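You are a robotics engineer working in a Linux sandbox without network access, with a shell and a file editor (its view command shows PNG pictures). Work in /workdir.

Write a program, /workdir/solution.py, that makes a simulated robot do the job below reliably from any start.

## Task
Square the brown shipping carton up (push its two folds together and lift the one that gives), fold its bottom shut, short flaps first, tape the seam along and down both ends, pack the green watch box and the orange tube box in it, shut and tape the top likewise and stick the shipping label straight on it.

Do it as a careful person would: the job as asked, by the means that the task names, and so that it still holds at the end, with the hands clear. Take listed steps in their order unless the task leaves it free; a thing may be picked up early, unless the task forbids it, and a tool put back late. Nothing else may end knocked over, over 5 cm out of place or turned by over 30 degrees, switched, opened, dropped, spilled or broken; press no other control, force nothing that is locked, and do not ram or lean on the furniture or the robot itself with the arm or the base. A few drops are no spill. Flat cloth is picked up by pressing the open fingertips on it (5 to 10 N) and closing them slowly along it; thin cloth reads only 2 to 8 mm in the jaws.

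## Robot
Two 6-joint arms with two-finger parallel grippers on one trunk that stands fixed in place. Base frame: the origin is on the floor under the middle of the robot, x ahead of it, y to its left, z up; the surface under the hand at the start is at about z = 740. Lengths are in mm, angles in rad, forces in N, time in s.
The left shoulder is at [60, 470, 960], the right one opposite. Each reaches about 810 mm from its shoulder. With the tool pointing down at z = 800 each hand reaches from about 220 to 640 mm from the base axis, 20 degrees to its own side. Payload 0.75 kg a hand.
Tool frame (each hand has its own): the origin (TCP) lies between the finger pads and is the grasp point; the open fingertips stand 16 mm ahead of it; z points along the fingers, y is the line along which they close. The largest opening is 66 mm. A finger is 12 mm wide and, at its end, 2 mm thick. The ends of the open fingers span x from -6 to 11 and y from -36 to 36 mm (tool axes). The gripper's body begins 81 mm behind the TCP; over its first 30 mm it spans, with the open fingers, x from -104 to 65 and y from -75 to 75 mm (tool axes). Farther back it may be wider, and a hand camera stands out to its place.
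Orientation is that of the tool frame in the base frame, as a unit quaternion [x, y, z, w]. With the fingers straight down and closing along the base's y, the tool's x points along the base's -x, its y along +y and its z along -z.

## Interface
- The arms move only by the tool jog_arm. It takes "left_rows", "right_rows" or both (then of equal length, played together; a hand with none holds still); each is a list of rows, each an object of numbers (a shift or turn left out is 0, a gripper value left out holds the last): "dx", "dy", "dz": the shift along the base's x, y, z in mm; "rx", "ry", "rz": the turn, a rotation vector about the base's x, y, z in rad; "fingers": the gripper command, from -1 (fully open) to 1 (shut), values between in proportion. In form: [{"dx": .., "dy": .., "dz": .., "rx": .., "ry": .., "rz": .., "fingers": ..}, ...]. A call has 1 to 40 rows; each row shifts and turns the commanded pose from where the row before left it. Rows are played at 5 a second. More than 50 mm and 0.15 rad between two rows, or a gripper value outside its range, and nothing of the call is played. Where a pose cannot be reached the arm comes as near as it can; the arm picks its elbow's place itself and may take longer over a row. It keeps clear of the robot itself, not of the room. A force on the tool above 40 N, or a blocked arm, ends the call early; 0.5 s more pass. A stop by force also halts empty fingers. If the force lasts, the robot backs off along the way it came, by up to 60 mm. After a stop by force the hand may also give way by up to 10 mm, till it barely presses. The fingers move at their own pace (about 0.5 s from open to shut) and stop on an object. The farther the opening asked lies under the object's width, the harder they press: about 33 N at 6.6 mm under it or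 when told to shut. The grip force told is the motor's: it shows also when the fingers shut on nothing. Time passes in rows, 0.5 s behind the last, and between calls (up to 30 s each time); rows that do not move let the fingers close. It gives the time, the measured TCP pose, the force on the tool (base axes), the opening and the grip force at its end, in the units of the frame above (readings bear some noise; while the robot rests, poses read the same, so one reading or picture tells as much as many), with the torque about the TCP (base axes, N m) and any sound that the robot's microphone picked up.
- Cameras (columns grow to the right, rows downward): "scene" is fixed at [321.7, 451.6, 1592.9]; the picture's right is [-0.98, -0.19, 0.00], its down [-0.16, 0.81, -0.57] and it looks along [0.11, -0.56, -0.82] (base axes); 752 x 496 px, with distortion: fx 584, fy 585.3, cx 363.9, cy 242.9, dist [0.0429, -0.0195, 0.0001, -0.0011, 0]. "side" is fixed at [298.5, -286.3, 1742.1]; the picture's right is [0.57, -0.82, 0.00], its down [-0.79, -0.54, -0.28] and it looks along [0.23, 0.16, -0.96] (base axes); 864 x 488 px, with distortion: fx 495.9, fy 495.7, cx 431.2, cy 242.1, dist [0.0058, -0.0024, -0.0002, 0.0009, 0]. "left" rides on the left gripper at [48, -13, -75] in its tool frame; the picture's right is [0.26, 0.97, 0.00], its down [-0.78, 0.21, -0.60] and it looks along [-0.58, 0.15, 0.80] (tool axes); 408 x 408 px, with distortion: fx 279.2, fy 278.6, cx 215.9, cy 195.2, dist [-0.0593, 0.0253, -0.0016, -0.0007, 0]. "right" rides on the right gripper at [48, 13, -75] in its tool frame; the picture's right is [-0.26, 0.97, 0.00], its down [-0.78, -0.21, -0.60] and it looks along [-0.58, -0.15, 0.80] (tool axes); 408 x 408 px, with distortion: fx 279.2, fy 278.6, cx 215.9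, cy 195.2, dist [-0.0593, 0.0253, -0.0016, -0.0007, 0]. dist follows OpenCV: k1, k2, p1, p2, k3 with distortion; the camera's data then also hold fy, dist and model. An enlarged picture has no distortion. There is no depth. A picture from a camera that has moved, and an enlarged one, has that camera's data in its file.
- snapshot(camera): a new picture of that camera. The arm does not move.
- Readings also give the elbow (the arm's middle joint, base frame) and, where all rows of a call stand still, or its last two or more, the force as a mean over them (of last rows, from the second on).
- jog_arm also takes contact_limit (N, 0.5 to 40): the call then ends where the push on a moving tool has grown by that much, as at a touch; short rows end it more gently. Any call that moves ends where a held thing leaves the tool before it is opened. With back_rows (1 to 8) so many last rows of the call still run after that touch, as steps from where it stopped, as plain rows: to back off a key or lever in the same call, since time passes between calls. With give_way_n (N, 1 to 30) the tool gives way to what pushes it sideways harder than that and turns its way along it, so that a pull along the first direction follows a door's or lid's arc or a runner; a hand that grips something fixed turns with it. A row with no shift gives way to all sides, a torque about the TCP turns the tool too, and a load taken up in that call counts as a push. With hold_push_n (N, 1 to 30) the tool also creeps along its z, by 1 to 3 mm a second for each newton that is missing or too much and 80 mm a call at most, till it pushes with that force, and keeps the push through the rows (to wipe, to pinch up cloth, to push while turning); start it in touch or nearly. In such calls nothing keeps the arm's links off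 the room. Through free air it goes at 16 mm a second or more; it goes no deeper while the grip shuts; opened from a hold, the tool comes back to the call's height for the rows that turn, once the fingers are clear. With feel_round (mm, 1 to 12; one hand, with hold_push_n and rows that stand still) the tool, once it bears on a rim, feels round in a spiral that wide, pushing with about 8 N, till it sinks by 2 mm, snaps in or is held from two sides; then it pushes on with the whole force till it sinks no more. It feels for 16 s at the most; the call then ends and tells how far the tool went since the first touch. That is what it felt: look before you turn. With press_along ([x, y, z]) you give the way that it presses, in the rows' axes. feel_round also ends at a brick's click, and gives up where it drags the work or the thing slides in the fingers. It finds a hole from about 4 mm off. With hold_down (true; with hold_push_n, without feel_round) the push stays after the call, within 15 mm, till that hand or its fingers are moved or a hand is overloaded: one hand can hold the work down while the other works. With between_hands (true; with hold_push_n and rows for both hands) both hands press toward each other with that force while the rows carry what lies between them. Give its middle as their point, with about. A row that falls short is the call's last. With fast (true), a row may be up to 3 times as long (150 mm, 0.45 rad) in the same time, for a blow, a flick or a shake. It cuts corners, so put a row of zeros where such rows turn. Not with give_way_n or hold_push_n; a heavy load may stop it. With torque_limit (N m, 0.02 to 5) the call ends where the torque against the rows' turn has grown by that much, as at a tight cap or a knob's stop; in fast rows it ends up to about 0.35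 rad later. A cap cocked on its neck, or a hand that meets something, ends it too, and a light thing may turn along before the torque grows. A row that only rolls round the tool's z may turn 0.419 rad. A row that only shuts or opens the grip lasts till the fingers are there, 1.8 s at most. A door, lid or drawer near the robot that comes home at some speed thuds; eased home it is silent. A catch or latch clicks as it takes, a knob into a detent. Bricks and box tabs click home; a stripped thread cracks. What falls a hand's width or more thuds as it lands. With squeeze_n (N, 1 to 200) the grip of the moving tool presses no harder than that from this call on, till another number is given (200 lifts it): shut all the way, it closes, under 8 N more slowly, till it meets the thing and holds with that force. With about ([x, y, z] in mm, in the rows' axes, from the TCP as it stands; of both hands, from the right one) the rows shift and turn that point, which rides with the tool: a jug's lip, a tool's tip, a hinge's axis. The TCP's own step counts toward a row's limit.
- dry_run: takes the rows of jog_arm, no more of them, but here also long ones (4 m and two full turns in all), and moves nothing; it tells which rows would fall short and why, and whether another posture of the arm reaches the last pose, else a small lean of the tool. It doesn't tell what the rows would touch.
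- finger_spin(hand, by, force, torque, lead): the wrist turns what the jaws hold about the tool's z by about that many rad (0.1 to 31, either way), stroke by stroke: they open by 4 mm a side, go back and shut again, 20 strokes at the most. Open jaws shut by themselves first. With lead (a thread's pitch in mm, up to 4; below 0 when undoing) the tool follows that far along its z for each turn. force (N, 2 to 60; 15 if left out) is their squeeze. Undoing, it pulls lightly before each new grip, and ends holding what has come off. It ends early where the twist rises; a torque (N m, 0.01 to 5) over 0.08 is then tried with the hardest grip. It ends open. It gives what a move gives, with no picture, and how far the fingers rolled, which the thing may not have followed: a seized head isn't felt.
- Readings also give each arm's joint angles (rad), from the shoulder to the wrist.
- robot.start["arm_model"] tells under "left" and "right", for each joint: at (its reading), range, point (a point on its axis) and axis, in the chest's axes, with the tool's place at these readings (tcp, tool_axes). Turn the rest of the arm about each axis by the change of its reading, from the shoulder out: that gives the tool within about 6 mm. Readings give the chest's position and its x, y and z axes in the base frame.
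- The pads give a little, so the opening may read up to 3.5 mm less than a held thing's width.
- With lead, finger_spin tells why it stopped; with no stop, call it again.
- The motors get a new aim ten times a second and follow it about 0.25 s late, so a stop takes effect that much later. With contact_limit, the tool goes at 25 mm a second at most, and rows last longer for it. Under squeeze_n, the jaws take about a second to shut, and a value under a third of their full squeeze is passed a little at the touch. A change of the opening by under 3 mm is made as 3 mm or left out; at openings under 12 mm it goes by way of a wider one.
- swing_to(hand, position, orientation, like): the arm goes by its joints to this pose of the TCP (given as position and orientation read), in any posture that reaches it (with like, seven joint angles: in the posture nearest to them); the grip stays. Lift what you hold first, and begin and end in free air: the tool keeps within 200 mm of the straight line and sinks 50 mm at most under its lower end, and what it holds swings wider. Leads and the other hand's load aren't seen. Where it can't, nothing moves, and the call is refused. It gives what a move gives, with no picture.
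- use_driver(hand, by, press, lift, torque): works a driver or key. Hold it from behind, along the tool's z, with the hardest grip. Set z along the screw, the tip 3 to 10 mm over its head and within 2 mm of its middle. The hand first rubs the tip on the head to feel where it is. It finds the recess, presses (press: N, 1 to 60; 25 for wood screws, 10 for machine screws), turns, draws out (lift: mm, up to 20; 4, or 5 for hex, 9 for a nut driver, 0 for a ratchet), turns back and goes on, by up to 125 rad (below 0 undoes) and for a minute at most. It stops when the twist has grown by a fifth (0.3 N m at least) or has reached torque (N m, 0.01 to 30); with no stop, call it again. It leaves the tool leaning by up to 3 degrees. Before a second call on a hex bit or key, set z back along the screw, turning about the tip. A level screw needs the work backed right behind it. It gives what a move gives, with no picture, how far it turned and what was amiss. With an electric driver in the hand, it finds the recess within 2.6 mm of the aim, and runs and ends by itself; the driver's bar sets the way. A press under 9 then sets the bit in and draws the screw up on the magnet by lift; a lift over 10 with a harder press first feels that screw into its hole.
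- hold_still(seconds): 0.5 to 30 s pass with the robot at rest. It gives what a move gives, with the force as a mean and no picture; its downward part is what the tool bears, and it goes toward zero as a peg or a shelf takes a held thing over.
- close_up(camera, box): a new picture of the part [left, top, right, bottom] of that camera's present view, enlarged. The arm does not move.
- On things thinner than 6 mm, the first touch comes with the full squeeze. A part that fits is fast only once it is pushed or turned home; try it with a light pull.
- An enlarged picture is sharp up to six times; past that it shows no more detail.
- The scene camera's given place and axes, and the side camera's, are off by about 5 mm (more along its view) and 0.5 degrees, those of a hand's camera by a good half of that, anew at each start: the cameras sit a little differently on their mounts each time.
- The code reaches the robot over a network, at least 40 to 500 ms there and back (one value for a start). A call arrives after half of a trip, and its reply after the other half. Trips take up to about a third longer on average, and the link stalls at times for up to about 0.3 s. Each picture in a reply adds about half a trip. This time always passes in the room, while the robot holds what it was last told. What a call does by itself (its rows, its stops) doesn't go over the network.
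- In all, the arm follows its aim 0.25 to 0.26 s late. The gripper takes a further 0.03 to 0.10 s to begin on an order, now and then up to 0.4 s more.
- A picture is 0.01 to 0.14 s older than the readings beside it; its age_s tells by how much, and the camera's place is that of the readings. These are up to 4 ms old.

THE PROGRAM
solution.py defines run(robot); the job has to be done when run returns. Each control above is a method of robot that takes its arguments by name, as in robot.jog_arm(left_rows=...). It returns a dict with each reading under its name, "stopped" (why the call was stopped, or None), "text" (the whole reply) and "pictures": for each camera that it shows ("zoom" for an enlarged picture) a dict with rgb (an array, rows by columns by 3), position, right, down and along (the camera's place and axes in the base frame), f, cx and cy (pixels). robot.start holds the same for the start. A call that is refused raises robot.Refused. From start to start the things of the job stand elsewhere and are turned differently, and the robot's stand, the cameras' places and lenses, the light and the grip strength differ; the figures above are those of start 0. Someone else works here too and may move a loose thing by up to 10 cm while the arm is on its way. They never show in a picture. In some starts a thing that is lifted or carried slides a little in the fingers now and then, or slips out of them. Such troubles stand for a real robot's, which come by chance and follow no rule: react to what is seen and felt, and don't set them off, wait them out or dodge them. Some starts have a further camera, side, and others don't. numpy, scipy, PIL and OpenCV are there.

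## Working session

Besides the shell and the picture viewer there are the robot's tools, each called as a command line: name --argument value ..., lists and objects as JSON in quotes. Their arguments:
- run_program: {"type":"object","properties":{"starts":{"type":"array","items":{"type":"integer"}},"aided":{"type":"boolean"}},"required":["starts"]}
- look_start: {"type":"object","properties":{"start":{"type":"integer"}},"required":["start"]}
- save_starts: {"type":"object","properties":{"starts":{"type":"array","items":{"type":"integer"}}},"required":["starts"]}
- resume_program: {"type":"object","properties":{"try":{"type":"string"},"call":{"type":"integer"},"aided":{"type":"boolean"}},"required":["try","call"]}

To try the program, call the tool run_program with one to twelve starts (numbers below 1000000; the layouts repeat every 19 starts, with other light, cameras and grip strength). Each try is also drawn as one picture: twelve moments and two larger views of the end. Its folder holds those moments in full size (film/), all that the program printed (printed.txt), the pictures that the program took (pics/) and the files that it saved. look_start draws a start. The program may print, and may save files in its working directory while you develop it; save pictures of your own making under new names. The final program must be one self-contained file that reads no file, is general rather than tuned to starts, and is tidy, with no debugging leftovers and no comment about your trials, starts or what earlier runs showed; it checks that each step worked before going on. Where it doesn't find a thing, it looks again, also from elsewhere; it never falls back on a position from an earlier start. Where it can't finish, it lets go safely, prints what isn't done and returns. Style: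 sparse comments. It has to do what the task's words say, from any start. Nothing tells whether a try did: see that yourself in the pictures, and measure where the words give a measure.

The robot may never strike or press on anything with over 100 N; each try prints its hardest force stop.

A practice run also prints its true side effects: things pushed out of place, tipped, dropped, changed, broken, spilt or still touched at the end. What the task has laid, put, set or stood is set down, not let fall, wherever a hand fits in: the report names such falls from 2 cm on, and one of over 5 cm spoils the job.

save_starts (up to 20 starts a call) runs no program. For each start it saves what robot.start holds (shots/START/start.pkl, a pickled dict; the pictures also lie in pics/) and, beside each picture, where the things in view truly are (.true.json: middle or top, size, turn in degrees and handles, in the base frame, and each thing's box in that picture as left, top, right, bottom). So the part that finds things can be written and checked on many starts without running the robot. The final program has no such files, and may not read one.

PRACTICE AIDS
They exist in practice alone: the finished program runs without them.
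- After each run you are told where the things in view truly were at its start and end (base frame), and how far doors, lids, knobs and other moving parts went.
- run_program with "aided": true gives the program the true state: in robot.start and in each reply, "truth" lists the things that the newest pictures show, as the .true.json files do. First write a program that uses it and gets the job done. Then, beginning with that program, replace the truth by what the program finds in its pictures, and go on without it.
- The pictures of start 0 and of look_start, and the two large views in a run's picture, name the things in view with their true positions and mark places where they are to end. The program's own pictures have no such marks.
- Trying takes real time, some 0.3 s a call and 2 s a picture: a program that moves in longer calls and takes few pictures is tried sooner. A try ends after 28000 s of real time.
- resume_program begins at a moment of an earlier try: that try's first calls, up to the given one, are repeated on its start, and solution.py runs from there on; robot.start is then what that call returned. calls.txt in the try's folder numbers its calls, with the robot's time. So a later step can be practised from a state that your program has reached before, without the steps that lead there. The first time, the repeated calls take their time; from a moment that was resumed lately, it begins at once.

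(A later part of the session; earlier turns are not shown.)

run_program --starts '[86,87,88,89,90,91,92,93,94,99]' --aided true

```text
start 86: the program ran to its end; ended at 1294 s after 918 calls; force stops 0; side effects: none; picture: runs/086_start86/film.png
truly, at the start (base frame, mm): brown shipping carton middle [384.0, -96.0, 742.0], turned -85.0 degrees; green watch box middle [329.0, 306.0, 770.0], turned -102.0 degrees; brown shipping carton inside top [338.0, -100.0, 818.0], turned -85.0 degrees; orange tube box middle [430.0, 216.0, 768.0], turned -2.0 degrees; shipping label middle [558.0, 194.0, 815.0], turned -77.0 degrees; brown shipping carton left wall middle [382.0, -66.0, 748.0], turned to 2.0 degrees (shut 90.0, open 0.0); order board middle [374.0, 269.0, 744.0], turned -81.0 degrees; brown shipping carton left bottom flap middle [295.0, -74.0, 748.0], turned to 0.0 degrees (shut 90.0, open 0.0); brown shipping carton left top flap middle [469.0, -59.0, 748.0], turned to 0.0 degrees (shut 90.0, open 0.0); brown shipping carton back wall middle [397.0, -246.0, 751.0], turned to 178.0 degrees (shut 90.0, open 0.0); brown shipping carton front bottom flap middle [293.0, -104.0, 742.0], turned to 0.0 degrees (shut 90.0, open 0.0); brown shipping carton front top flap middle [475.0, -89.0, 742.0], turned to 0.0 degrees (shut 90.0, open 0.0); brown shipping carton back bottom flap middle [306.0, -254.0, 751.0], turned to 0.0 degrees (shut 90.0, open 0.0); brown shipping carton back top flap middle [488.0, -238.0, 751.0], turned to 0.0 degrees (shut 90.0, open 0.0); label feeder middle [583.0, 200.0, 777.0], turned -77.0 degrees; red tape gun middle [434.0, -417.0, 769.0], turned 3.0 degrees
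truly, at the end (base frame, mm): brown shipping carton middle [364.0, -19.0, 795.0], turned 1.0 degrees; green watch box middle [370.0, -115.0, 764.0], turned 92.0 degrees; brown shipping carton inside top [365.0, -96.0, 748.0], turned 1.0 degrees; orange tube box middle [368.0, -105.0, 804.0], turned 91.0 degrees; shipping label middle [362.0, -59.0, 850.0], turned -89.0 degrees; brown shipping carton back top flap middle [368.0, -135.0, 848.0], turned to 90.1 degrees (shut 90.0, open 0.0); red tape gun middle [440.0, -421.0, 769.0], turned 3.0 degrees; brown shipping carton back wall middle [369.0, -173.0, 795.0], turned to 91.0 degrees (shut 90.0, open 0.0); order board middle [374.0, 269.0, 744.0], turned -81.0 degrees; brown shipping carton left top flap middle [298.0, -96.0, 844.0], turned to 90.0 degrees (shut 90.0, open 0.0); brown shipping carton right top flap middle [435.0, -96.0, 844.0], turned to 90.0 degrees (shut 90.0, open 0.0); brown shipping carton front top flap middle [365.0, -57.0, 848.0], turned to 90.3 degrees (shut 90.0, open 0.0); brown shipping carton left wall middle [260.0, -98.0, 795.0], turned to 89.0 degrees (shut 90.0, open 0.0); brown shipping carton back bottom flap middle [368.0, -135.0, 742.0], turned to 90.0 degrees (shut 90.0, open 0.0); brown shipping carton left bottom flap middle [298.0, -96.0, 745.0], turned to 89.7 degrees (shut 90.0, open 0.0); brown shipping carton right wall middle [473.0, -95.0, 795.0], turned to 89.0 degrees (shut 90.0, open 0.0)
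truly, parts that move: brown shipping carton left wall turns from 90 (shut) to 0 (open) degrees: 2 at the start, 2 to 135 on the way, 89 at the end; brown shipping carton left bottom flap turns from 90 (shut) to 0 (open) degrees: 0 at the start, 0 to 165.9 on the way, 89.7 at the end; brown shipping carton left top flap turns from 90 (shut) to 0 (open) degrees: 0 at the start, 0 to 167.5 on the way, 90 at the end; brown shipping carton back wall turns from 90 (shut) to 0 (open) degrees: 178 at the start, 45 to 178 on the way, 91 at the end; brown shipping carton front bottom flap turns from 90 (shut) to 0 (open) degrees: 0 at the start, -7.8 to 90.3 on the way, 90 at the end; brown shipping carton front top flap turns from 90 (shut) to 0 (open) degrees: 0 at the start, -65.1 to 90.4 on the way, 90.3 at the end; brown shipping carton back bottom flap turns from 90 (shut) to 0 (open) degrees: 0 at the start, -64.7 to 90.3 on the way, 90 at the end; brown shipping carton back top flap turns from 90 (shut) to 0 (open) degrees: 0 at the start, -70.1 to 90.4 on the way, 90.1 at the end

start 87: the program ran to its end; ended at 1198 s after 764 calls; force stops 0; side effects: none; picture: runs/086_start87/film.png
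truly, at the start (base frame, mm): brown shipping carton middle [392.0, -130.0, 742.0], turned -81.0 degrees; green watch box middle [315.0, 183.0, 770.0], turned 113.0 degrees; brown shipping carton inside top [346.0, -137.0, 818.0], turned -81.0 degrees; orange tube box middle [426.0, 151.0, 768.0], turned -100.0 degrees; shipping label middle [511.0, 82.0, 815.0], turned -87.0 degrees; order board middle [346.0, 137.0, 744.0], turned -103.0 degrees; brown shipping carton left bottom flap middle [301.0, -114.0, 748.0], turned to 0.0 degrees (shut 90.0, open 0.0); brown shipping carton front bottom flap middle [302.0, -144.0, 742.0], turned to 0.0 degrees (shut 90.0, open 0.0); brown shipping carton left wall middle [388.0, -100.0, 748.0], turned to 2.0 degrees (shut 90.0, open 0.0); brown shipping carton back bottom flap middle [325.0, -292.0, 751.0], turned to 0.0 degrees (shut 90.0, open 0.0); brown shipping carton back wall middle [415.0, -278.0, 751.0], turned to 178.0 degrees (shut 90.0, open 0.0); brown shipping carton left top flap middle [474.0, -86.0, 748.0], turned to 0.0 degrees (shut 90.0, open 0.0); brown shipping carton front top flap middle [482.0, -116.0, 742.0], turned to 0.0 degrees (shut 90.0, open 0.0); label feeder middle [537.0, 83.0, 777.0], turned -87.0 degrees; brown shipping carton back top flap middle [506.0, -264.0, 751.0], turned to 0.0 degrees (shut 90.0, open 0.0); green shorts middle [614.0, 314.0, 773.0], its own corners (two of the hem, then the upper outer ends) [[604.0, 268.0, 741.0], [734.0, 277.0, 741.0], [733.0, 382.0, 746.0], [584.0, 407.0, 742.0]], the middle of its top edge [690.0, 334.0, 741.0], 18% lying open
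truly, at the end (base frame, mm): brown shipping carton middle [369.0, -24.0, 795.0], turned 0.0 degrees; green watch box middle [370.0, -120.0, 764.0], turned -90.0 degrees; brown shipping carton inside top [369.0, -100.0, 748.0], turned 0.0 degrees; orange tube box middle [370.0, -109.0, 804.0], turned -90.0 degrees; shipping label middle [366.0, -65.0, 850.0], turned -91.0 degrees; brown shipping carton back top flap middle [370.0, -139.0, 848.0], turned to 90.1 degrees (shut 90.0, open 0.0); brown shipping carton back wall middle [369.0, -177.0, 795.0], turned to 90.3 degrees (shut 90.0, open 0.0); red tape gun middle [376.0, -550.0, 769.0], turned 6.0 degrees; brown shipping carton left top flap middle [301.0, -100.0, 844.0], turned to 90.0 degrees (shut 90.0, open 0.0); brown shipping carton right top flap middle [438.0, -101.0, 844.0], turned to 90.0 degrees (shut 90.0, open 0.0); brown shipping carton front top flap middle [369.0, -62.0, 848.0], turned to 90.3 degrees (shut 90.0, open 0.0); brown shipping carton left wall middle [262.0, -100.0, 795.0], turned to 89.7 degrees (shut 90.0, open 0.0); order board middle [345.0, 137.0, 744.0], turned -102.0 degrees; brown shipping carton back bottom flap middle [370.0, -139.0, 742.0], turned to 90.0 degrees (shut 90.0, open 0.0); brown shipping carton right wall middle [476.0, -101.0, 795.0], turned to 89.7 degrees (shut 90.0, open 0.0); brown shipping carton left bottom flap middle [301.0, -100.0, 745.0], turned to 89.7 degrees (shut 90.0, open 0.0)
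truly, parts that move: brown shipping carton left bottom flap turns from 90 (shut) to 0 (open) degrees: 0 at the start, 0 to 163.5 on the way, 89.7 at the end; brown shipping carton front bottom flap turns from 90 (shut) to 0 (open) degrees: 0 at the start, -4.1 to 90.3 on the way, 90 at the end; brown shipping carton left wall turns from 90 (shut) to 0 (open) degrees: 2 at the start, 2 to 135 on the way, 89.7 at the end; brown shipping carton back bottom flap turns from 90 (shut) to 0 (open) degrees: 0 at the start, -87.2 to 90.3 on the way, 90 at the end; brown shipping carton back wall turns from 90 (shut) to 0 (open) degrees: 178 at the start, 45 to 178 on the way, 90.3 at the end; brown shipping carton left top flap turns from 90 (shut) to 0 (open) degrees: 0 at the start, 0 to 165.1 on the way, 90 at the end; brown shipping carton front top flap turns from 90 (shut) to 0 (open) degrees: 0 at the start, -67 to 90.3 on the way, 90.3 at the end; brown shipping carton back top flap turns from 90 (shut) to 0 (open) degrees: 0 at the start, -72.2 to 90.3 on the way, 90.1 at the end

start 88: the program ran to its end; ended at 1023 s after 717 calls; force stops 1, the hardest at 44 N; side effects: none; picture: runs/086_start88/film.png
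truly, at the start (base frame, mm): brown shipping carton middle [495.0, -155.0, 742.0], turned -93.0 degrees; green watch box middle [389.0, 143.0, 770.0], turned -154.0 degrees; brown shipping carton inside top [448.0, -153.0, 818.0], turned -93.0 degrees; orange tube box middle [503.0, 274.0, 768.0], turned 94.0 degrees; shipping label middle [628.0, 120.0, 815.0], turned -103.0 degrees; brown shipping carton front bottom flap middle [404.0, -151.0, 742.0], turned to 0.0 degrees (shut 90.0, open 0.0); brown shipping carton left bottom flap middle [409.0, -121.0, 748.0], turned to 0.0 degrees (shut 90.0, open 0.0); brown shipping carton back bottom flap middle [397.0, -301.0, 751.0], turned to 0.0 degrees (shut 90.0, open 0.0); brown shipping carton right bottom flap middle [400.0, -331.0, 744.0], turned to -0.0 degrees (shut 90.0, open 0.0); brown shipping carton left wall middle [496.0, -125.0, 748.0], turned to 2.0 degrees (shut 90.0, open 0.0); brown shipping carton back wall middle [488.0, -305.0, 751.0], turned to 178.0 degrees (shut 90.0, open 0.0); brown shipping carton right wall middle [487.0, -335.0, 744.0], turned to 2.0 degrees (shut 90.0, open 0.0); order board middle [433.0, 194.0, 744.0], turned -75.0 degrees; brown shipping carton left top flap middle [584.0, -129.0, 748.0], turned to 0.0 degrees (shut 90.0, open 0.0); brown shipping carton front top flap middle [586.0, -159.0, 742.0], turned to 0.0 degrees (shut 90.0, open 0.0); brown shipping carton back top flap middle [580.0, -309.0, 751.0], turned to 0.0 degrees (shut 90.0, open 0.0)
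truly, at the end (base frame, mm): brown shipping carton middle [394.0, -23.0, 795.0], turned 2.0 degrees; green watch box middle [399.0, -121.0, 764.0], turned 92.0 degrees; brown shipping carton inside top [397.0, -100.0, 748.0], turned 2.0 degrees; orange tube box middle [400.0, -110.0, 804.0], turned -86.0 degrees; shipping label middle [395.0, -66.0, 850.0], turned -88.0 degrees; brown shipping carton left top flap middle [329.0, -102.0, 844.0], turned to 90.4 degrees (shut 90.0, open 0.0); brown shipping carton back top flap middle [400.0, -138.0, 848.0], turned to 90.2 degrees (shut 90.0, open 0.0); brown shipping carton back wall middle [402.0, -177.0, 795.0], turned to 90.5 degrees (shut 90.0, open 0.0); brown shipping carton left wall middle [291.0, -104.0, 795.0], turned to 89.5 degrees (shut 90.0, open 0.0); brown shipping carton front top flap middle [396.0, -61.0, 848.0], turned to 90.4 degrees (shut 90.0, open 0.0); order board middle [433.0, 194.0, 744.0], turned -75.0 degrees; brown shipping carton right top flap middle [466.0, -97.0, 844.0], turned to 90.5 degrees (shut 90.0, open 0.0); brown shipping carton left bottom flap middle [329.0, -102.0, 745.0], turned to 89.7 degrees (shut 90.0, open 0.0); brown shipping carton back bottom flap middle [400.0, -138.0, 742.0], turned to 90.0 degrees (shut 90.0, open 0.0)
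truly, parts that move: brown shipping carton front bottom flap turns from 90 (shut) to 0 (open) degrees: 0 at the start, -5.5 to 90.3 on the way, 90 at the end; brown shipping carton left bottom flap turns from 90 (shut) to 0 (open) degrees: 0 at the start, 0 to 165.8 on the way, 89.7 at the end; brown shipping carton back bottom flap turns from 90 (shut) to 0 (open) degrees: 0 at the start, -70.2 to 90.6 on the way, 90 at the end; brown shipping carton right bottom flap turns from 90 (shut) to 0 (open) degrees: -0 at the start, -0.1 to 168.2 on the way, 89.7 at the end; brown shipping carton left wall turns from 90 (shut) to 0 (open) degrees: 2 at the start, 2 to 135 on the way, 89.5 at the end; brown shipping carton back wall turns from 90 (shut) to 0 (open) degrees: 178 at the start, 45 to 178 on the way, 90.5 at the end; brown shipping carton right wall turns from 90 (shut) to 0 (open) degrees: 2 at the start, 2 to 135 on the way, 89.5 at the end; brown shipping carton left top flap turns from 90 (shut) to 0 (open) degrees: 0 at the start, 0 to 165.4 on the way, 90.4 at the end

start 89: the program ran to its end; ended at 1221 s after 817 calls; force stops 0; side effects: none; picture: runs/086_start89/film.png
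truly, at the start (base frame, mm): brown shipping carton middle [442.0, -109.0, 742.0], turned -68.0 degrees; green watch box middle [314.0, 256.0, 770.0], turned -141.0 degrees; brown shipping carton inside top [398.0, -127.0, 818.0], turned -68.0 degrees; orange tube box middle [431.0, 96.0, 768.0], turned -7.0 degrees; shipping label middle [568.0, 120.0, 815.0], turned -80.0 degrees; brown shipping carton left bottom flap middle [349.0, -114.0, 748.0], turned to 0.0 degrees (shut 90.0, open 0.0); brown shipping carton front bottom flap middle [357.0, -143.0, 742.0], turned to 0.0 degrees (shut 90.0, open 0.0); brown shipping carton left wall middle [431.0, -81.0, 748.0], turned to 2.0 degrees (shut 90.0, open 0.0); brown shipping carton back bottom flap middle [412.0, -282.0, 751.0], turned to 0.0 degrees (shut 90.0, open 0.0); brown shipping carton left top flap middle [512.0, -49.0, 748.0], turned to 0.0 degrees (shut 90.0, open 0.0); brown shipping carton front top flap middle [527.0, -76.0, 742.0], turned to 0.0 degrees (shut 90.0, open 0.0); brown shipping carton back wall middle [497.0, -249.0, 751.0], turned to 178.0 degrees (shut 90.0, open 0.0); order board middle [370.0, 163.0, 744.0], turned -103.0 degrees; brown shipping carton right bottom flap middle [427.0, -309.0, 744.0], turned to -0.0 degrees (shut 90.0, open 0.0); brown shipping carton right wall middle [508.0, -277.0, 744.0], turned to 2.0 degrees (shut 90.0, open 0.0); brown shipping carton back top flap middle [582.0, -215.0, 751.0], turned to 0.0 degrees (shut 90.0, open 0.0)
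truly, at the end (base frame, mm): brown shipping carton middle [367.0, -26.0, 795.0], turned -1.0 degrees; green watch box middle [370.0, -120.0, 764.0], turned 90.0 degrees; brown shipping carton inside top [367.0, -103.0, 748.0], turned -1.0 degrees; orange tube box middle [372.0, -117.0, 804.0], turned 90.0 degrees; shipping label middle [367.0, -62.0, 850.0], turned -90.0 degrees; brown shipping carton back top flap middle [368.0, -141.0, 848.0], turned to 90.3 degrees (shut 90.0, open 0.0); brown shipping carton left top flap middle [299.0, -102.0, 843.0], turned to 92.4 degrees (shut 90.0, open 0.0); brown shipping carton back wall middle [368.0, -180.0, 795.0], turned to 90.9 degrees (shut 90.0, open 0.0); brown shipping carton front top flap middle [367.0, -64.0, 848.0], turned to 90.5 degrees (shut 90.0, open 0.0); brown shipping carton left wall middle [261.0, -102.0, 795.0], turned to 89.1 degrees (shut 90.0, open 0.0); brown shipping carton right top flap middle [436.0, -104.0, 843.0], turned to 91.5 degrees (shut 90.0, open 0.0); order board middle [370.0, 163.0, 744.0], turned -103.0 degrees; brown shipping carton back bottom flap middle [368.0, -141.0, 742.0], turned to 90.0 degrees (shut 90.0, open 0.0); brown shipping carton left bottom flap middle [299.0, -102.0, 745.0], turned to 89.7 degrees (shut 90.0, open 0.0); brown shipping carton right wall middle [475.0, -104.0, 795.0], turned to 89.1 degrees (shut 90.0, open 0.0)
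truly, parts that move: brown shipping carton left bottom flap turns from 90 (shut) to 0 (open) degrees: 0 at the start, 0 to 167.7 on the way, 89.7 at the end; brown shipping carton front bottom flap turns from 90 (shut) to 0 (open) degrees: 0 at the start, -4.8 to 90.5 on the way, 90 at the end; brown shipping carton left wall turns from 90 (shut) to 0 (open) degrees: 2 at the start, 2 to 135 on the way, 89.1 at the end; brown shipping carton back bottom flap turns from 90 (shut) to 0 (open) degrees: 0 at the start, -89.1 to 90.5 on the way, 90 at the end; brown shipping carton left top flap turns from 90 (shut) to 0 (open) degrees: 0 at the start, 0 to 166.9 on the way, 92.4 at the end; brown shipping carton front top flap turns from 90 (shut) to 0 (open) degrees: 0 at the start, -68.3 to 90.5 on the way, 90.5 at the end; brown shipping carton back wall turns from 90 (shut) to 0 (open) degrees: 178 at the start, 45 to 178 on the way, 90.9 at the end; brown shipping carton right bottom flap turns from 90 (shut) to 0 (open) degrees: -0 at the start, -0 to 166.9 on the way, 89.7 at the end

start 90: the program ran to its end; ended at 8765 s after 5283 calls; force stops 0; side effects: none; picture: runs/086_start90/film.png
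truly, at the start (base frame, mm): brown shipping carton middle [433.0, -174.0, 742.0], turned -57.0 degrees; green watch box middle [378.0, 88.0, 770.0], turned -172.0 degrees; brown shipping carton inside top [394.0, -200.0, 818.0], turned -57.0 degrees; orange tube box middle [463.0, 112.0, 768.0], turned -89.0 degrees; shipping label middle [626.0, 95.0, 815.0], turned -91.0 degrees; brown shipping carton left bottom flap middle [344.0, -197.0, 748.0], turned to 0.0 degrees (shut 90.0, open 0.0); brown shipping carton front bottom flap middle [357.0, -224.0, 742.0], turned to 0.0 degrees (shut 90.0, open 0.0); brown shipping carton left wall middle [417.0, -149.0, 748.0], turned to 2.0 degrees (shut 90.0, open 0.0); brown shipping carton left top flap middle [490.0, -101.0, 748.0], turned to 0.0 degrees (shut 90.0, open 0.0); order board middle [408.0, 125.0, 744.0], turned -88.0 degrees; brown shipping carton back bottom flap middle [440.0, -349.0, 751.0], turned to 0.0 degrees (shut 90.0, open 0.0); brown shipping carton front top flap middle [510.0, -124.0, 742.0], turned to 0.0 degrees (shut 90.0, open 0.0); brown shipping carton back wall middle [516.0, -299.0, 751.0], turned to 178.0 degrees (shut 90.0, open 0.0); brown shipping carton back top flap middle [592.0, -249.0, 751.0], turned to 0.0 degrees (shut 90.0, open 0.0); label feeder middle [652.0, 94.0, 777.0], turned -91.0 degrees; red tape gun middle [505.0, -546.0, 769.0], turned 9.0 degrees
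truly, at the end (base frame, mm): brown shipping carton middle [402.0, -29.0, 795.0], turned 0.0 degrees; green watch box middle [404.0, -126.0, 764.0], turned 91.0 degrees; brown shipping carton inside top [401.0, -106.0, 748.0], turned 0.0 degrees; orange tube box middle [403.0, -116.0, 804.0], turned -89.0 degrees; shipping label middle [626.0, 95.0, 815.0], turned -91.0 degrees; red tape gun middle [508.0, -548.0, 769.0], turned 8.0 degrees; order board middle [408.0, 125.0, 744.0], turned -88.0 degrees
truly, parts that move: brown shipping carton left bottom flap turns from 90 (shut) to 0 (open) degrees: 0 at the start, 0 to 166.5 on the way, 89.7 at the end; brown shipping carton front bottom flap turns from 90 (shut) to 0 (open) degrees: 0 at the start, -4.7 to 90.1 on the way, 90 at the end; brown shipping carton left wall turns from 90 (shut) to 0 (open) degrees: 2 at the start, 2 to 135 on the way, 87.4 at the end; brown shipping carton left top flap turns from 90 (shut) to 0 (open) degrees: 0 at the start, -0.1 to 166.2 on the way, 90.5 at the end; brown shipping carton back bottom flap turns from 90 (shut) to 0 (open) degrees: 0 at the start, -53 to 90.3 on the way, 90 at the end; brown shipping carton front top flap turns from 90 (shut) to 0 (open) degrees: 0 at the start, -67.7 to 90.4 on the way, 89 at the end; brown shipping carton back wall turns from 90 (shut) to 0 (open) degrees: 178 at the start, 45 to 178 on the way, 92.6 at the end; brown shipping carton back top flap turns from 90 (shut) to 0 (open) degrees: 0 at the start, -73.7 to 90.5 on the way, 90.2 at the end

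start 91: the program ran to its end; ended at 1777 s after 1083 calls; force stops 0; side effects: none; picture: runs/086_start91/film.png
truly, at the start (base frame, mm): brown shipping carton middle [448.0, -199.0, 742.0], turned -41.0 degrees; green watch box middle [367.0, 175.0, 770.0], turned -79.0 degrees; brown shipping carton inside top [417.0, -235.0, 818.0], turned -41.0 degrees; orange tube box middle [455.0, 186.0, 768.0], turned 100.0 degrees; shipping label middle [617.0, 81.0, 815.0], turned -115.0 degrees; order board middle [437.0, 116.0, 744.0], turned -95.0 degrees; brown shipping carton left wall middle [425.0, -179.0, 748.0], turned to 2.0 degrees (shut 90.0, open 0.0); brown shipping carton left bottom flap middle [368.0, -246.0, 748.0], turned to 0.0 degrees (shut 90.0, open 0.0); brown shipping carton front bottom flap middle [388.0, -268.0, 742.0], turned to 0.0 degrees (shut 90.0, open 0.0); brown shipping carton left top flap middle [482.0, -113.0, 748.0], turned to 0.0 degrees (shut 90.0, open 0.0); brown shipping carton front top flap middle [507.0, -130.0, 742.0], turned to 0.0 degrees (shut 90.0, open 0.0); brown shipping carton back wall middle [561.0, -297.0, 751.0], turned to 178.0 degrees (shut 90.0, open 0.0); brown shipping carton back bottom flap middle [501.0, -366.0, 751.0], turned to 0.0 degrees (shut 90.0, open 0.0); brown shipping carton back top flap middle [621.0, -228.0, 751.0], turned to 0.0 degrees (shut 90.0, open 0.0); brown shipping carton right bottom flap middle [527.0, -383.0, 744.0], turned to -0.0 degrees (shut 90.0, open 0.0); label feeder middle [641.0, 70.0, 777.0], turned -115.0 degrees
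truly, at the end (base frame, mm): brown shipping carton middle [394.0, -29.0, 795.0], turned 0.0 degrees; green watch box middle [393.0, -120.0, 764.0], turned 91.0 degrees; orange tube box middle [394.0, -113.0, 804.0], turned 90.0 degrees; shipping label middle [394.0, -63.0, 850.0], turned -88.0 degrees; brown shipping carton back top flap middle [397.0, -144.0, 848.0], turned to 90.2 degrees (shut 90.0, open 0.0); brown shipping carton left top flap middle [327.0, -104.0, 843.0], turned to 91.0 degrees (shut 90.0, open 0.0); brown shipping carton back wall middle [397.0, -182.0, 795.0], turned to 91.4 degrees (shut 90.0, open 0.0); brown shipping carton left wall middle [289.0, -105.0, 795.0], turned to 88.6 degrees (shut 90.0, open 0.0); brown shipping carton front top flap middle [394.0, -67.0, 848.0], turned to 90.3 degrees (shut 90.0, open 0.0); brown shipping carton right top flap middle [464.0, -107.0, 844.0], turned to 90.1 degrees (shut 90.0, open 0.0); brown shipping carton left bottom flap middle [327.0, -104.0, 745.0], turned to 89.7 degrees (shut 90.0, open 0.0); brown shipping carton back bottom flap middle [397.0, -144.0, 742.0], turned to 90.0 degrees (shut 90.0, open 0.0)
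truly, parts that move: brown shipping carton left wall turns from 90 (shut) to 0 (open) degrees: 2 at the start, 2 to 135 on the way, 88.6 at the end; brown shipping carton left bottom flap turns from 90 (shut) to 0 (open) degrees: 0 at the start, 0 to 167.9 on the way, 89.7 at the end; brown shipping carton front bottom flap turns from 90 (shut) to 0 (open) degrees: 0 at the start, -4.8 to 90 on the way, 90 at the end; brown shipping carton left top flap turns from 90 (shut) to 0 (open) degrees: 0 at the start, 0 to 168 on the way, 91 at the end; brown shipping carton front top flap turns from 90 (shut) to 0 (open) degrees: 0 at the start, -73.8 to 90.4 on the way, 90.3 at the end; brown shipping carton back wall turns from 90 (shut) to 0 (open) degrees: 178 at the start, 45 to 178 on the way, 91.4 at the end; brown shipping carton back bottom flap turns from 90 (shut) to 0 (open) degrees: 0 at the start, -77.2 to 90.6 on the way, 90 at the end; brown shipping carton back top flap turns from 90 (shut) to 0 (open) degrees: 0 at the start, -72.7 to 90.5 on the way, 90.2 at the end

start 92: the program ran to its end; ended at 1157 s after 752 calls; force stops 0; side effects: none; picture: runs/086_start92/film.png
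truly, at the start (base frame, mm): brown shipping carton middle [376.0, -72.0, 742.0], turned -76.0 degrees; green watch box middle [322.0, 195.0, 770.0], turned 47.0 degrees; brown shipping carton inside top [330.0, -84.0, 818.0], turned -76.0 degrees; orange tube box middle [447.0, 209.0, 768.0], turned 47.0 degrees; shipping label middle [577.0, 234.0, 815.0], turned -104.0 degrees; order board middle [361.0, 232.0, 744.0], turned -90.0 degrees; brown shipping carton left bottom flap middle [284.0, -65.0, 748.0], turned to 0.0 degrees (shut 90.0, open 0.0); brown shipping carton front bottom flap middle [288.0, -95.0, 742.0], turned to 0.0 degrees (shut 90.0, open 0.0); brown shipping carton left wall middle [369.0, -43.0, 748.0], turned to 2.0 degrees (shut 90.0, open 0.0); brown shipping carton left top flap middle [453.0, -21.0, 748.0], turned to 0.0 degrees (shut 90.0, open 0.0); label feeder middle [602.0, 228.0, 777.0], turned -104.0 degrees; brown shipping carton back bottom flap middle [325.0, -240.0, 751.0], turned to 0.0 degrees (shut 90.0, open 0.0); brown shipping carton front top flap middle [465.0, -50.0, 742.0], turned to 0.0 degrees (shut 90.0, open 0.0); brown shipping carton back wall middle [414.0, -218.0, 751.0], turned to 178.0 degrees (shut 90.0, open 0.0); brown shipping carton back top flap middle [502.0, -195.0, 751.0], turned to 0.0 degrees (shut 90.0, open 0.0)
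truly, at the end (base frame, mm): brown shipping carton middle [361.0, -29.0, 795.0], turned 0.0 degrees; green watch box middle [361.0, -124.0, 764.0], turned 90.0 degrees; brown shipping carton inside top [361.0, -106.0, 748.0], turned 0.0 degrees; orange tube box middle [360.0, -124.0, 804.0], turned -89.0 degrees; shipping label middle [359.0, -65.0, 850.0], turned -88.0 degrees; red tape gun middle [442.0, -419.0, 769.0], turned 7.0 degrees
truly, parts that move: brown shipping carton left bottom flap turns from 90 (shut) to 0 (open) degrees: 0 at the start, 0 to 166.9 on the way, 89.7 at the end; brown shipping carton front bottom flap turns from 90 (shut) to 0 (open) degrees: 0 at the start, -4.7 to 90 on the way, 90 at the end; brown shipping carton left wall turns from 90 (shut) to 0 (open) degrees: 2 at the start, 2 to 135 on the way, 89.4 at the end; brown shipping carton left top flap turns from 90 (shut) to 0 (open) degrees: 0 at the start, 0 to 166.3 on the way, 91.2 at the end; brown shipping carton back bottom flap turns from 90 (shut) to 0 (open) degrees: 0 at the start, -87.8 to 90.4 on the way, 90 at the end; brown shipping carton front top flap turns from 90 (shut) to 0 (open) degrees: 0 at the start, -65.3 to 90.4 on the way, 90.4 at the end; brown shipping carton back wall turns from 90 (shut) to 0 (open) degrees: 178 at the start, 45 to 178 on the way, 90.6 at the end; brown shipping carton back top flap turns from 90 (shut) to 0 (open) degrees: 0 at the start, -73.8 to 90.5 on the way, 90.3 at the end

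start 93: the program ran to its end; ended at 1165 s after 791 calls; force stops 0; side effects: none; picture: runs/086_start93/film.png
truly, at the start (base frame, mm): brown shipping carton middle [445.0, -144.0, 742.0], turned -72.0 degrees; green watch box middle [343.0, 135.0, 770.0], turned -46.0 degrees; brown shipping carton inside top [401.0, -158.0, 818.0], turned -72.0 degrees; orange tube box middle [496.0, 104.0, 768.0], turned -124.0 degrees; shipping label middle [601.0, 123.0, 815.0], turned -88.0 degrees; order board middle [420.0, 170.0, 744.0], turned -90.0 degrees; brown shipping carton left bottom flap middle [353.0, -142.0, 748.0], turned to 0.0 degrees (shut 90.0, open 0.0); brown shipping carton front bottom flap middle [359.0, -172.0, 742.0], turned to 0.0 degrees (shut 90.0, open 0.0); brown shipping carton back bottom flap middle [405.0, -315.0, 751.0], turned to 0.0 degrees (shut 90.0, open 0.0); brown shipping carton left wall middle [436.0, -115.0, 748.0], turned to 2.0 degrees (shut 90.0, open 0.0); brown shipping carton back wall middle [492.0, -286.0, 751.0], turned to 178.0 degrees (shut 90.0, open 0.0); brown shipping carton left top flap middle [519.0, -88.0, 748.0], turned to 0.0 degrees (shut 90.0, open 0.0); brown shipping carton front top flap middle [532.0, -115.0, 742.0], turned to 0.0 degrees (shut 90.0, open 0.0); brown shipping carton back top flap middle [579.0, -258.0, 751.0], turned to 0.0 degrees (shut 90.0, open 0.0); label feeder middle [627.0, 124.0, 777.0], turned -88.0 degrees; red tape gun middle [474.0, -511.0, 769.0], turned 11.0 degrees
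truly, at the end (base frame, mm): brown shipping carton middle [402.0, -22.0, 795.0], turned 0.0 degrees; green watch box middle [400.0, -117.0, 764.0], turned -91.0 degrees; brown shipping carton inside top [402.0, -98.0, 748.0], turned 0.0 degrees; orange tube box middle [398.0, -105.0, 804.0], turned 89.0 degrees; shipping label middle [403.0, -59.0, 851.0], turned -91.0 degrees; brown shipping carton back top flap middle [402.0, -137.0, 848.0], turned to 90.2 degrees (shut 90.0, open 0.0); brown shipping carton back wall middle [402.0, -175.0, 795.0], turned to 90.4 degrees (shut 90.0, open 0.0); brown shipping carton left top flap middle [333.0, -98.0, 844.0], turned to 89.9 degrees (shut 90.0, open 0.0); red tape gun middle [480.0, -516.0, 769.0], turned 9.0 degrees; brown shipping carton left wall middle [295.0, -98.0, 795.0], turned to 89.6 degrees (shut 90.0, open 0.0); brown shipping carton right top flap middle [471.0, -99.0, 844.0], turned to 89.9 degrees (shut 90.0, open 0.0); order board middle [420.0, 170.0, 744.0], turned -90.0 degrees; brown shipping carton front top flap middle [402.0, -60.0, 849.0], turned to 89.1 degrees (shut 90.0, open 0.0); brown shipping carton back bottom flap middle [402.0, -137.0, 742.0], turned to 90.0 degrees (shut 90.0, open 0.0); brown shipping carton left bottom flap middle [333.0, -98.0, 745.0], turned to 89.7 degrees (shut 90.0, open 0.0)
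truly, parts that move: brown shipping carton left bottom flap turns from 90 (shut) to 0 (open) degrees: 0 at the start, 0 to 168.4 on the way, 89.7 at the end; brown shipping carton front bottom flap turns from 90 (shut) to 0 (open) degrees: 0 at the start, -3.9 to 90.6 on the way, 90 at the end; brown shipping carton back bottom flap turns from 90 (shut) to 0 (open) degrees: 0 at the start, -90.5 to 90.6 on the way, 90 at the end; brown shipping carton left wall turns from 90 (shut) to 0 (open) degrees: 2 at the start, 2 to 135 on the way, 89.6 at the end; brown shipping carton back wall turns from 90 (shut) to 0 (open) degrees: 178 at the start, 45 to 178 on the way, 90.4 at the end; brown shipping carton left top flap turns from 90 (shut) to 0 (open) degrees: 0 at the start, 0 to 166.8 on the way, 89.9 at the end; brown shipping carton front top flap turns from 90 (shut) to 0 (open) degrees: 0 at the start, -67.1 to 90.3 on the way, 89.1 at the end; brown shipping carton back top flap turns from 90 (shut) to 0 (open) degrees: 0 at the start, -74.5 to 90.4 on the way, 90.2 at the end

start 94: the program ran to its end; ended at 1515 s after 911 calls; force stops 0; side effects: none; picture: runs/086_start94/film.png
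truly, at the start (base frame, mm): brown shipping carton middle [457.0, -143.0, 742.0], turned -82.0 degrees; green watch box middle [334.0, 257.0, 770.0], turned 177.0 degrees; brown shipping carton inside top [410.0, -150.0, 818.0], turned -82.0 degrees; orange tube box middle [292.0, 169.0, 768.0], turned 179.0 degrees; shipping label middle [570.0, 149.0, 815.0], turned -103.0 degrees; brown shipping carton left bottom flap middle [366.0, -126.0, 748.0], turned to 0.0 degrees (shut 90.0, open 0.0); brown shipping carton front bottom flap middle [367.0, -156.0, 742.0], turned to 0.0 degrees (shut 90.0, open 0.0); order board middle [370.0, 181.0, 744.0], turned -96.0 degrees; brown shipping carton left wall middle [453.0, -113.0, 748.0], turned to 2.0 degrees (shut 90.0, open 0.0); brown shipping carton back bottom flap middle [389.0, -305.0, 751.0], turned to 0.0 degrees (shut 90.0, open 0.0); brown shipping carton right bottom flap middle [397.0, -334.0, 744.0], turned to -0.0 degrees (shut 90.0, open 0.0); brown shipping carton left top flap middle [539.0, -100.0, 748.0], turned to 0.0 degrees (shut 90.0, open 0.0); brown shipping carton back wall middle [479.0, -291.0, 751.0], turned to 178.0 degrees (shut 90.0, open 0.0); brown shipping carton front top flap middle [547.0, -130.0, 742.0], turned to 0.0 degrees (shut 90.0, open 0.0); brown shipping carton right wall middle [484.0, -321.0, 744.0], turned to 2.0 degrees (shut 90.0, open 0.0); label feeder middle [595.0, 143.0, 777.0], turned -103.0 degrees
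truly, at the end (base frame, mm): brown shipping carton middle [366.0, -25.0, 795.0], turned 1.0 degrees; green watch box middle [369.0, -122.0, 764.0], turned 91.0 degrees; brown shipping carton inside top [367.0, -102.0, 748.0], turned 1.0 degrees; orange tube box middle [368.0, -113.0, 804.0], turned 92.0 degrees; shipping label middle [365.0, -64.0, 850.0], turned -89.0 degrees; brown shipping carton back top flap middle [372.0, -140.0, 848.0], turned to 90.1 degrees (shut 90.0, open 0.0); brown shipping carton left top flap middle [300.0, -102.0, 844.0], turned to 90.0 degrees (shut 90.0, open 0.0); brown shipping carton back wall middle [372.0, -179.0, 795.0], turned to 91.9 degrees (shut 90.0, open 0.0); brown shipping carton front top flap middle [366.0, -63.0, 848.0], turned to 90.3 degrees (shut 90.0, open 0.0); brown shipping carton left wall middle [262.0, -103.0, 795.0], turned to 88.1 degrees (shut 90.0, open 0.0); brown shipping carton right top flap middle [438.0, -102.0, 844.0], turned to 90.0 degrees (shut 90.0, open 0.0); order board middle [370.0, 180.0, 744.0], turned -96.0 degrees; brown shipping carton left bottom flap middle [300.0, -102.0, 745.0], turned to 89.7 degrees (shut 90.0, open 0.0); brown shipping carton back bottom flap middle [372.0, -140.0, 742.0], turned to 90.0 degrees (shut 90.0, open 0.0); brown shipping carton right wall middle [476.0, -100.0, 795.0], turned to 88.1 degrees (shut 90.0, open 0.0)
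truly, parts that move: brown shipping carton left bottom flap turns from 90 (shut) to 0 (open) degrees: 0 at the start, 0 to 164.9 on the way, 89.7 at the end; brown shipping carton front bottom flap turns from 90 (shut) to 0 (open) degrees: 0 at the start, -4.9 to 90 on the way, 90 at the end; brown shipping carton left wall turns from 90 (shut) to 0 (open) degrees: 2 at the start, 2 to 135 on the way, 88.1 at the end; brown shipping carton back bottom flap turns from 90 (shut) to 0 (open) degrees: 0 at the start, -86.2 to 90.4 on the way, 90 at the end; brown shipping carton right bottom flap turns from 90 (shut) to 0 (open) degrees: -0 at the start, -0 to 166.3 on the way, 89.7 at the end; brown shipping carton left top flap turns from 90 (shut) to 0 (open) degrees: 0 at the start, 0 to 165.9 on the way, 90 at the end; brown shipping carton back wall turns from 90 (shut) to 0 (open) degrees: 178 at the start, 45 to 178 on the way, 91.9 at the end; brown shipping carton front top flap turns from 90 (shut) to 0 (open) degrees: 0 at the start, -67.4 to 90.4 on the way, 90.3 at the end

start 99: the program ran to its end; ended at 2114 s after 1354 calls; force stops 1, the hardest at 47 N; side effects: post tube broken; picture: runs/086_start99/film.png
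truly, at the start (base frame, mm): brown shipping carton middle [382.0, -276.0, 742.0], turned -83.0 degrees; green watch box middle [401.0, -6.0, 770.0], turned -123.0 degrees; brown shipping carton inside top [335.0, -282.0, 818.0], turned -83.0 degrees; orange tube box middle [261.0, 107.0, 764.0], turned 10.0 degrees; shipping label middle [517.0, -24.0, 815.0], turned -107.0 degrees; brown shipping carton back wall middle [399.0, -425.0, 751.0], turned to 178.0 degrees (shut 90.0, open 0.0); brown shipping carton back bottom flap middle [309.0, -436.0, 751.0], turned to 0.0 degrees (shut 90.0, open 0.0); brown shipping carton left wall middle [379.0, -246.0, 748.0], turned to 2.0 degrees (shut 90.0, open 0.0); brown shipping carton front bottom flap middle [291.0, -287.0, 742.0], turned to 0.0 degrees (shut 90.0, open 0.0); brown shipping carton left bottom flap middle [292.0, -257.0, 748.0], turned to 0.0 degrees (shut 90.0, open 0.0); brown shipping carton back top flap middle [490.0, -415.0, 751.0], turned to 0.0 degrees (shut 90.0, open 0.0); order board middle [336.0, 26.0, 744.0], turned -78.0 degrees; brown shipping carton front top flap middle [473.0, -266.0, 742.0], turned to 0.0 degrees (shut 90.0, open 0.0); brown shipping carton left top flap middle [465.0, -236.0, 748.0], turned to 0.0 degrees (shut 90.0, open 0.0); red tape gun middle [386.0, -651.0, 769.0], turned 12.0 degrees; label feeder middle [542.0, -31.0, 777.0], turned -107.0 degrees
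truly, at the end (base frame, mm): brown shipping carton middle [369.0, -114.0, 795.0], turned -1.0 degrees; green watch box middle [370.0, -174.0, 768.0], turned -105.0 degrees; brown shipping carton inside top [368.0, -190.0, 748.0], turned -1.0 degrees; orange tube box middle [370.0, -183.0, 806.0], turned 89.0 degrees; shipping label middle [366.0, -150.0, 850.0], turned -89.0 degrees; brown shipping carton back top flap middle [370.0, -229.0, 848.0], turned to 90.1 degrees (shut 90.0, open 0.0); brown shipping carton left top flap middle [300.0, -189.0, 844.0], turned to 89.9 degrees (shut 90.0, open 0.0); brown shipping carton back wall middle [369.0, -267.0, 795.0], turned to 90.8 degrees (shut 90.0, open 0.0); brown shipping carton right top flap middle [438.0, -192.0, 844.0], turned to 89.9 degrees (shut 90.0, open 0.0); brown shipping carton front top flap middle [369.0, -152.0, 848.0], turned to 90.2 degrees (shut 90.0, open 0.0); brown shipping carton left wall middle [262.0, -189.0, 795.0], turned to 89.2 degrees (shut 90.0, open 0.0); brown shipping carton back bottom flap middle [370.0, -229.0, 742.0], turned to 90.0 degrees (shut 90.0, open 0.0); brown shipping carton left bottom flap middle [300.0, -189.0, 745.0], turned to 89.7 degrees (shut 90.0, open 0.0); brown shipping carton right wall middle [476.0, -192.0, 795.0], turned to 89.2 degrees (shut 90.0, open 0.0); brown shipping carton front bottom flap middle [369.0, -152.0, 742.0], turned to 90.0 degrees (shut 90.0, open 0.0); red tape gun middle [387.0, -656.0, 769.0], turned 10.0 degrees
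truly, parts that move: brown shipping carton back wall turns from 90 (shut) to 0 (open) degrees: 178 at the start, 45 to 178 on the way, 90.8 at the end; brown shipping carton back bottom flap turns from 90 (shut) to 0 (open) degrees: 0 at the start, -75.5 to 90.5 on the way, 90 at the end; brown shipping carton left wall turns from 90 (shut) to 0 (open) degrees: 2 at the start, 2 to 135 on the way, 89.2 at the end; brown shipping carton front bottom flap turns from 90 (shut) to 0 (open) degrees: 0 at the start, -3.1 to 90 on the way, 90 at the end; brown shipping carton left bottom flap turns from 90 (shut) to 0 (open) degrees: 0 at the start, 0 to 165.1 on the way, 89.7 at the end; brown shipping carton back top flap turns from 90 (shut) to 0 (open) degrees: 0 at the start, -73.4 to 90.4 on the way, 90.1 at the end; brown shipping carton front top flap turns from 90 (shut) to 0 (open) degrees: 0 at the start, -66.7 to 90.2 on the way, 90.2 at the end; brown shipping carton left top flap turns from 90 (shut) to 0 (open) degrees: 0 at the start, 0 to 165.3 on the way, 89.9 at the end
```

```bash
cd /workdir; dev/lg "" "^== end|TROUBLE|GAVE|VISION|TAPE|askew|force on|thud" | cut -c1-170
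```

```text
#### 086_start86
  TAPE (True,)
  TAPE seam not heard
  TAPE (False,)
  TAPE (True,)
  planned ('askew', -0.5426632176965893)
== end t=1294 calls 918 cpu 85
#### 086_start87
  VISION FAIL
  TAPE (True,)
  TAPE (True,)
  planned ('askew', -0.813994826544884)
== end t=1198 calls 764 cpu 74
#### 086_start88
  TAPE (True,)
  NOTE stopped in row 6 (right hand): the force on the tool passed its limit at 44 N (the readings are from after the stop); the commanded pose is now the measured one
  TAPE (True,)
  planned ('askew', 0.0)
== end t=1022 calls 717 cpu 73
#### 086_start89
  TAPE (True,)
TROUBLE a short flap does not lie flat
  TAPE (True,)
  planned ('askew', 0.27133160884829466)
== end t=1221 calls 817 cpu 83
#### 086_start90
  TAPE seam not heard
  TAPE (False,)
  TAPE seam not heard
  TAPE (False,)
  TAPE seam not heard
  TAPE (False,)
TROUBLE the tape does not run all along the seam
  TAPE not begun
  TAPE (False,)
  TAPE seam not heard
  TAPE (False,)
  TAPE seam not heard
  TAPE (False,)
  TAPE seam not heard
  TAPE (False,)
TROUBLE the tape does not run all along the seam
  TAPE (True,)
  TAPE not begun
  TAPE (False,)
  TAPE seam not heard
  TAPE (False,)
  TAPE not begun
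  TAPE (False,)
  TAPE not begun
  TAPE (False,)
  TAPE not begun
  TAPE (False,)
  TAPE seam not heard
  TAPE (False,)
TROUBLE the tape does not run all along the seam
  TAPE not begun
  TAPE (False,)
  TAPE seam not heard
  TAPE (False,)
  TAPE not begun
  TAPE (False,)
  TAPE not begun
  TAPE (False,)
  TAPE seam not heard
  TAPE (False,)
  TAPE not begun
  TAPE (False,)
  TAPE seam not heard
  TAPE (False,)
TROUBLE the tape does not run all along the seam
  TAPE seam not heard
  TAPE (False,)
  TAPE not begun
  TAPE (False,)
  TAPE seam not heard
  TAPE (False,)
  TAPE not begun
  TAPE (False,)
  TAPE seam not heard
  TAPE (False,)
TROUBLE the tape does not run all along the seam
  TAPE not begun
  TAPE (False,)
  TAPE not begun
  TAPE (False,)
  TAPE not begun
  TAPE (False,)
  TAPE seam not heard
  TAPE (False,)
  TAPE seam not heard
  TAPE (False,)
TROUBLE the tape does not run all along the seam
  TAPE not begun
  TAPE (False,)
  TAPE seam not heard
  TAPE (False,)
  TAPE not begun
  TAPE (False,)
  TAPE not begun
  TAPE (False,)
  TAPE not begun
  TAPE (False,)
  TAPE not begun
  TAPE (False,)
  TAPE seam not heard
  TAPE (False,)
TROUBLE the tape does not run all along the seam
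  TAPE seam not heard
  TAPE (False,)
  TAPE seam not heard
  TAPE (False,)
  TAPE seam not heard
  TAPE (False,)
TROUBLE the tape does not run all along the seam
  TAPE seam not heard
  TAPE (False,)
  TAPE not begun
  TAPE (False,)
  TAPE seam not heard
  TAPE (False,)
  TAPE not begun
  TAPE (False,)
  TAPE seam not heard
  TAPE (False,)
TROUBLE the tape does not run all along the seam
  TAPE seam not heard
  TAPE (False,)
  TAPE seam not heard
  TAPE (False,)
  TAPE seam not heard
  TAPE (False,)
GAVE UP the tape does not run all along the seam
#### 086_start91
  TAPE (False,)
  TAPE (True,)
  TAPE not begun
  TAPE (False,)
  TAPE seam not heard
  TAPE (False,)
  TAPE (True,)
  planned ('askew', 1.750808074439719)
== end t=1777 calls 1083 cpu 89
#### 086_start92
  TAPE (True,)
  TAPE (True,)
  planned ('askew', 1.0853264353931786)
== end t=1157 calls 752 cpu 74
#### 086_start93
  TAPE (True,)
  TAPE (True,)
  planned ('askew', -0.27133160884829466)
== end t=1165 calls 791 cpu 77
#### 086_start94
  VISION FAIL
  TAPE (True,)
  TAPE not begun
  TAPE (False,)
  TAPE seam not heard
  TAPE (False,)
  TAPE (True,)
  planned ('askew', -0.27133160884829466)
== end t=1514 calls 911 cpu 81
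#### 086_start99
  TAPE (True,)
TROUBLE no hand can put the orange box into the carton
  NOTE heard: crack / stopped in row 1 (left hand): the force on the tool passed its limit at 47 N (the readings are from after the stop); the commanded pose is now the m
TROUBLE the orange box is not in the hand
  TAPE seam not heard
  TAPE (False,)
  TAPE seam not heard
  TAPE (False,)
  TAPE seam not heard
  TAPE (False,)
TROUBLE the tape does not run all along the seam
  TAPE (True,)
  planned ('askew', 0.813994826544884)
== end t=2114 calls 1354 cpu 142
```

```bash
cd /workdir; cat dev/corner3.py; python3 dev/corner3.py 086_start90 4 2>&1 | cut -c1-260 | head -70
```

```text
import sys,glob,re
for d in sorted(glob.glob('/workdir/runs/%s*'%sys.argv[1])):
    L=open(d+'/log.txt').read().split('\n'); rows=[]; cur=None; rip=''
    for i,l in enumerate(L):
        if l.startswith('ready'): cur=[]; rows.append(cur); rip=''
        if 'heard' in l: rip+=''.join(w[0] for w in re.findall('rip|snap',l))
        if cur is not None and l.startswith('      roller'):
            tag=L[i-1][:11].split(' t=')[0].strip()
            n=[float(v) for v in re.findall(r'-?\d+\.?\d*',l)]
            if tag.startswith(('taped','gun','trouble')): cur=None; continue
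            if tag.startswith(('near','aside')): cur.append('|'); continue
            t=tag.split(); t=t[0][0] if not t[0][-1].isdigit() else t[1] if t[1]!='11' else 'x'+t[0]
            cur.append('%s%s:%d(%d,%d)'%(rip,t,n[1],-n[5],round(n[-1]))); rip=''
    for r in rows[:int(sys.argv[2]) if len(sys.argv)>2 else 99]: print(d[-2:],' '.join(r))
90 r:6(5,25) -52:-16(7,16) r-36:-11(5,8) r-20:1(5,8) -5:2(5,8) r6:5(6,7) 16:4(7,9) rx111:1(6,9) rx70:2(6,9) | rx36:-3(6,18) rx3:-13(5,25) rx-30:-21(5,19) srx-63:-14(5,10) rx-97:-6(5,9) a:1(1,7) 27:0(2,7) -4:4(3,7) r-4:-5(0,6) -4:-1(-2,6) r-19:-4(-3,6) r-34:-6(
90 r:3(1,4) -52:2(5,6) r-36:1(5,6) -20:0(3,6) r-5:3(4,6) r6:7(6,6) 16:3(3,25) rx110:-21(2,6) x70:-12(-6,-5) | x36:-12(-16,-20) sx3:-11(-29,-25) x-30:-11(-35,-25) x-63:-15(-40,-25) x-97:-22(-44,-25) a:-42(-42,-25) 27:-15(-44,-25) -4:-11(-43,-25) -4:-23(-43,-25)
90 r:6(2,4) -52:4(4,10) r-36:0(4,6) -20:1(4,6) r-5:0(3,6) 6:4(3,6) r16:4(4,6) x110:1(3,6) rx70:-1(1,25) | rx36:-21(1,25) x3:-28(-3,1) x-30:-13(-10,-9) sx-63:-12(-21,-25) x-97:-4(-26,-25) a:-25(-26,-25) 27:2(-27,-25) -4:5(-28,-25) -4:-7(-29,-25) -4:-13(-42,-25)
90 r:4(1,4) -52:0(3,11) r-36:-1(4,12) -20:-4(3,5) r-5:2(4,4) r6:4(3,4) 16:8(5,25) x105:-15(6,4) x70:-11(-7,-5)
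```

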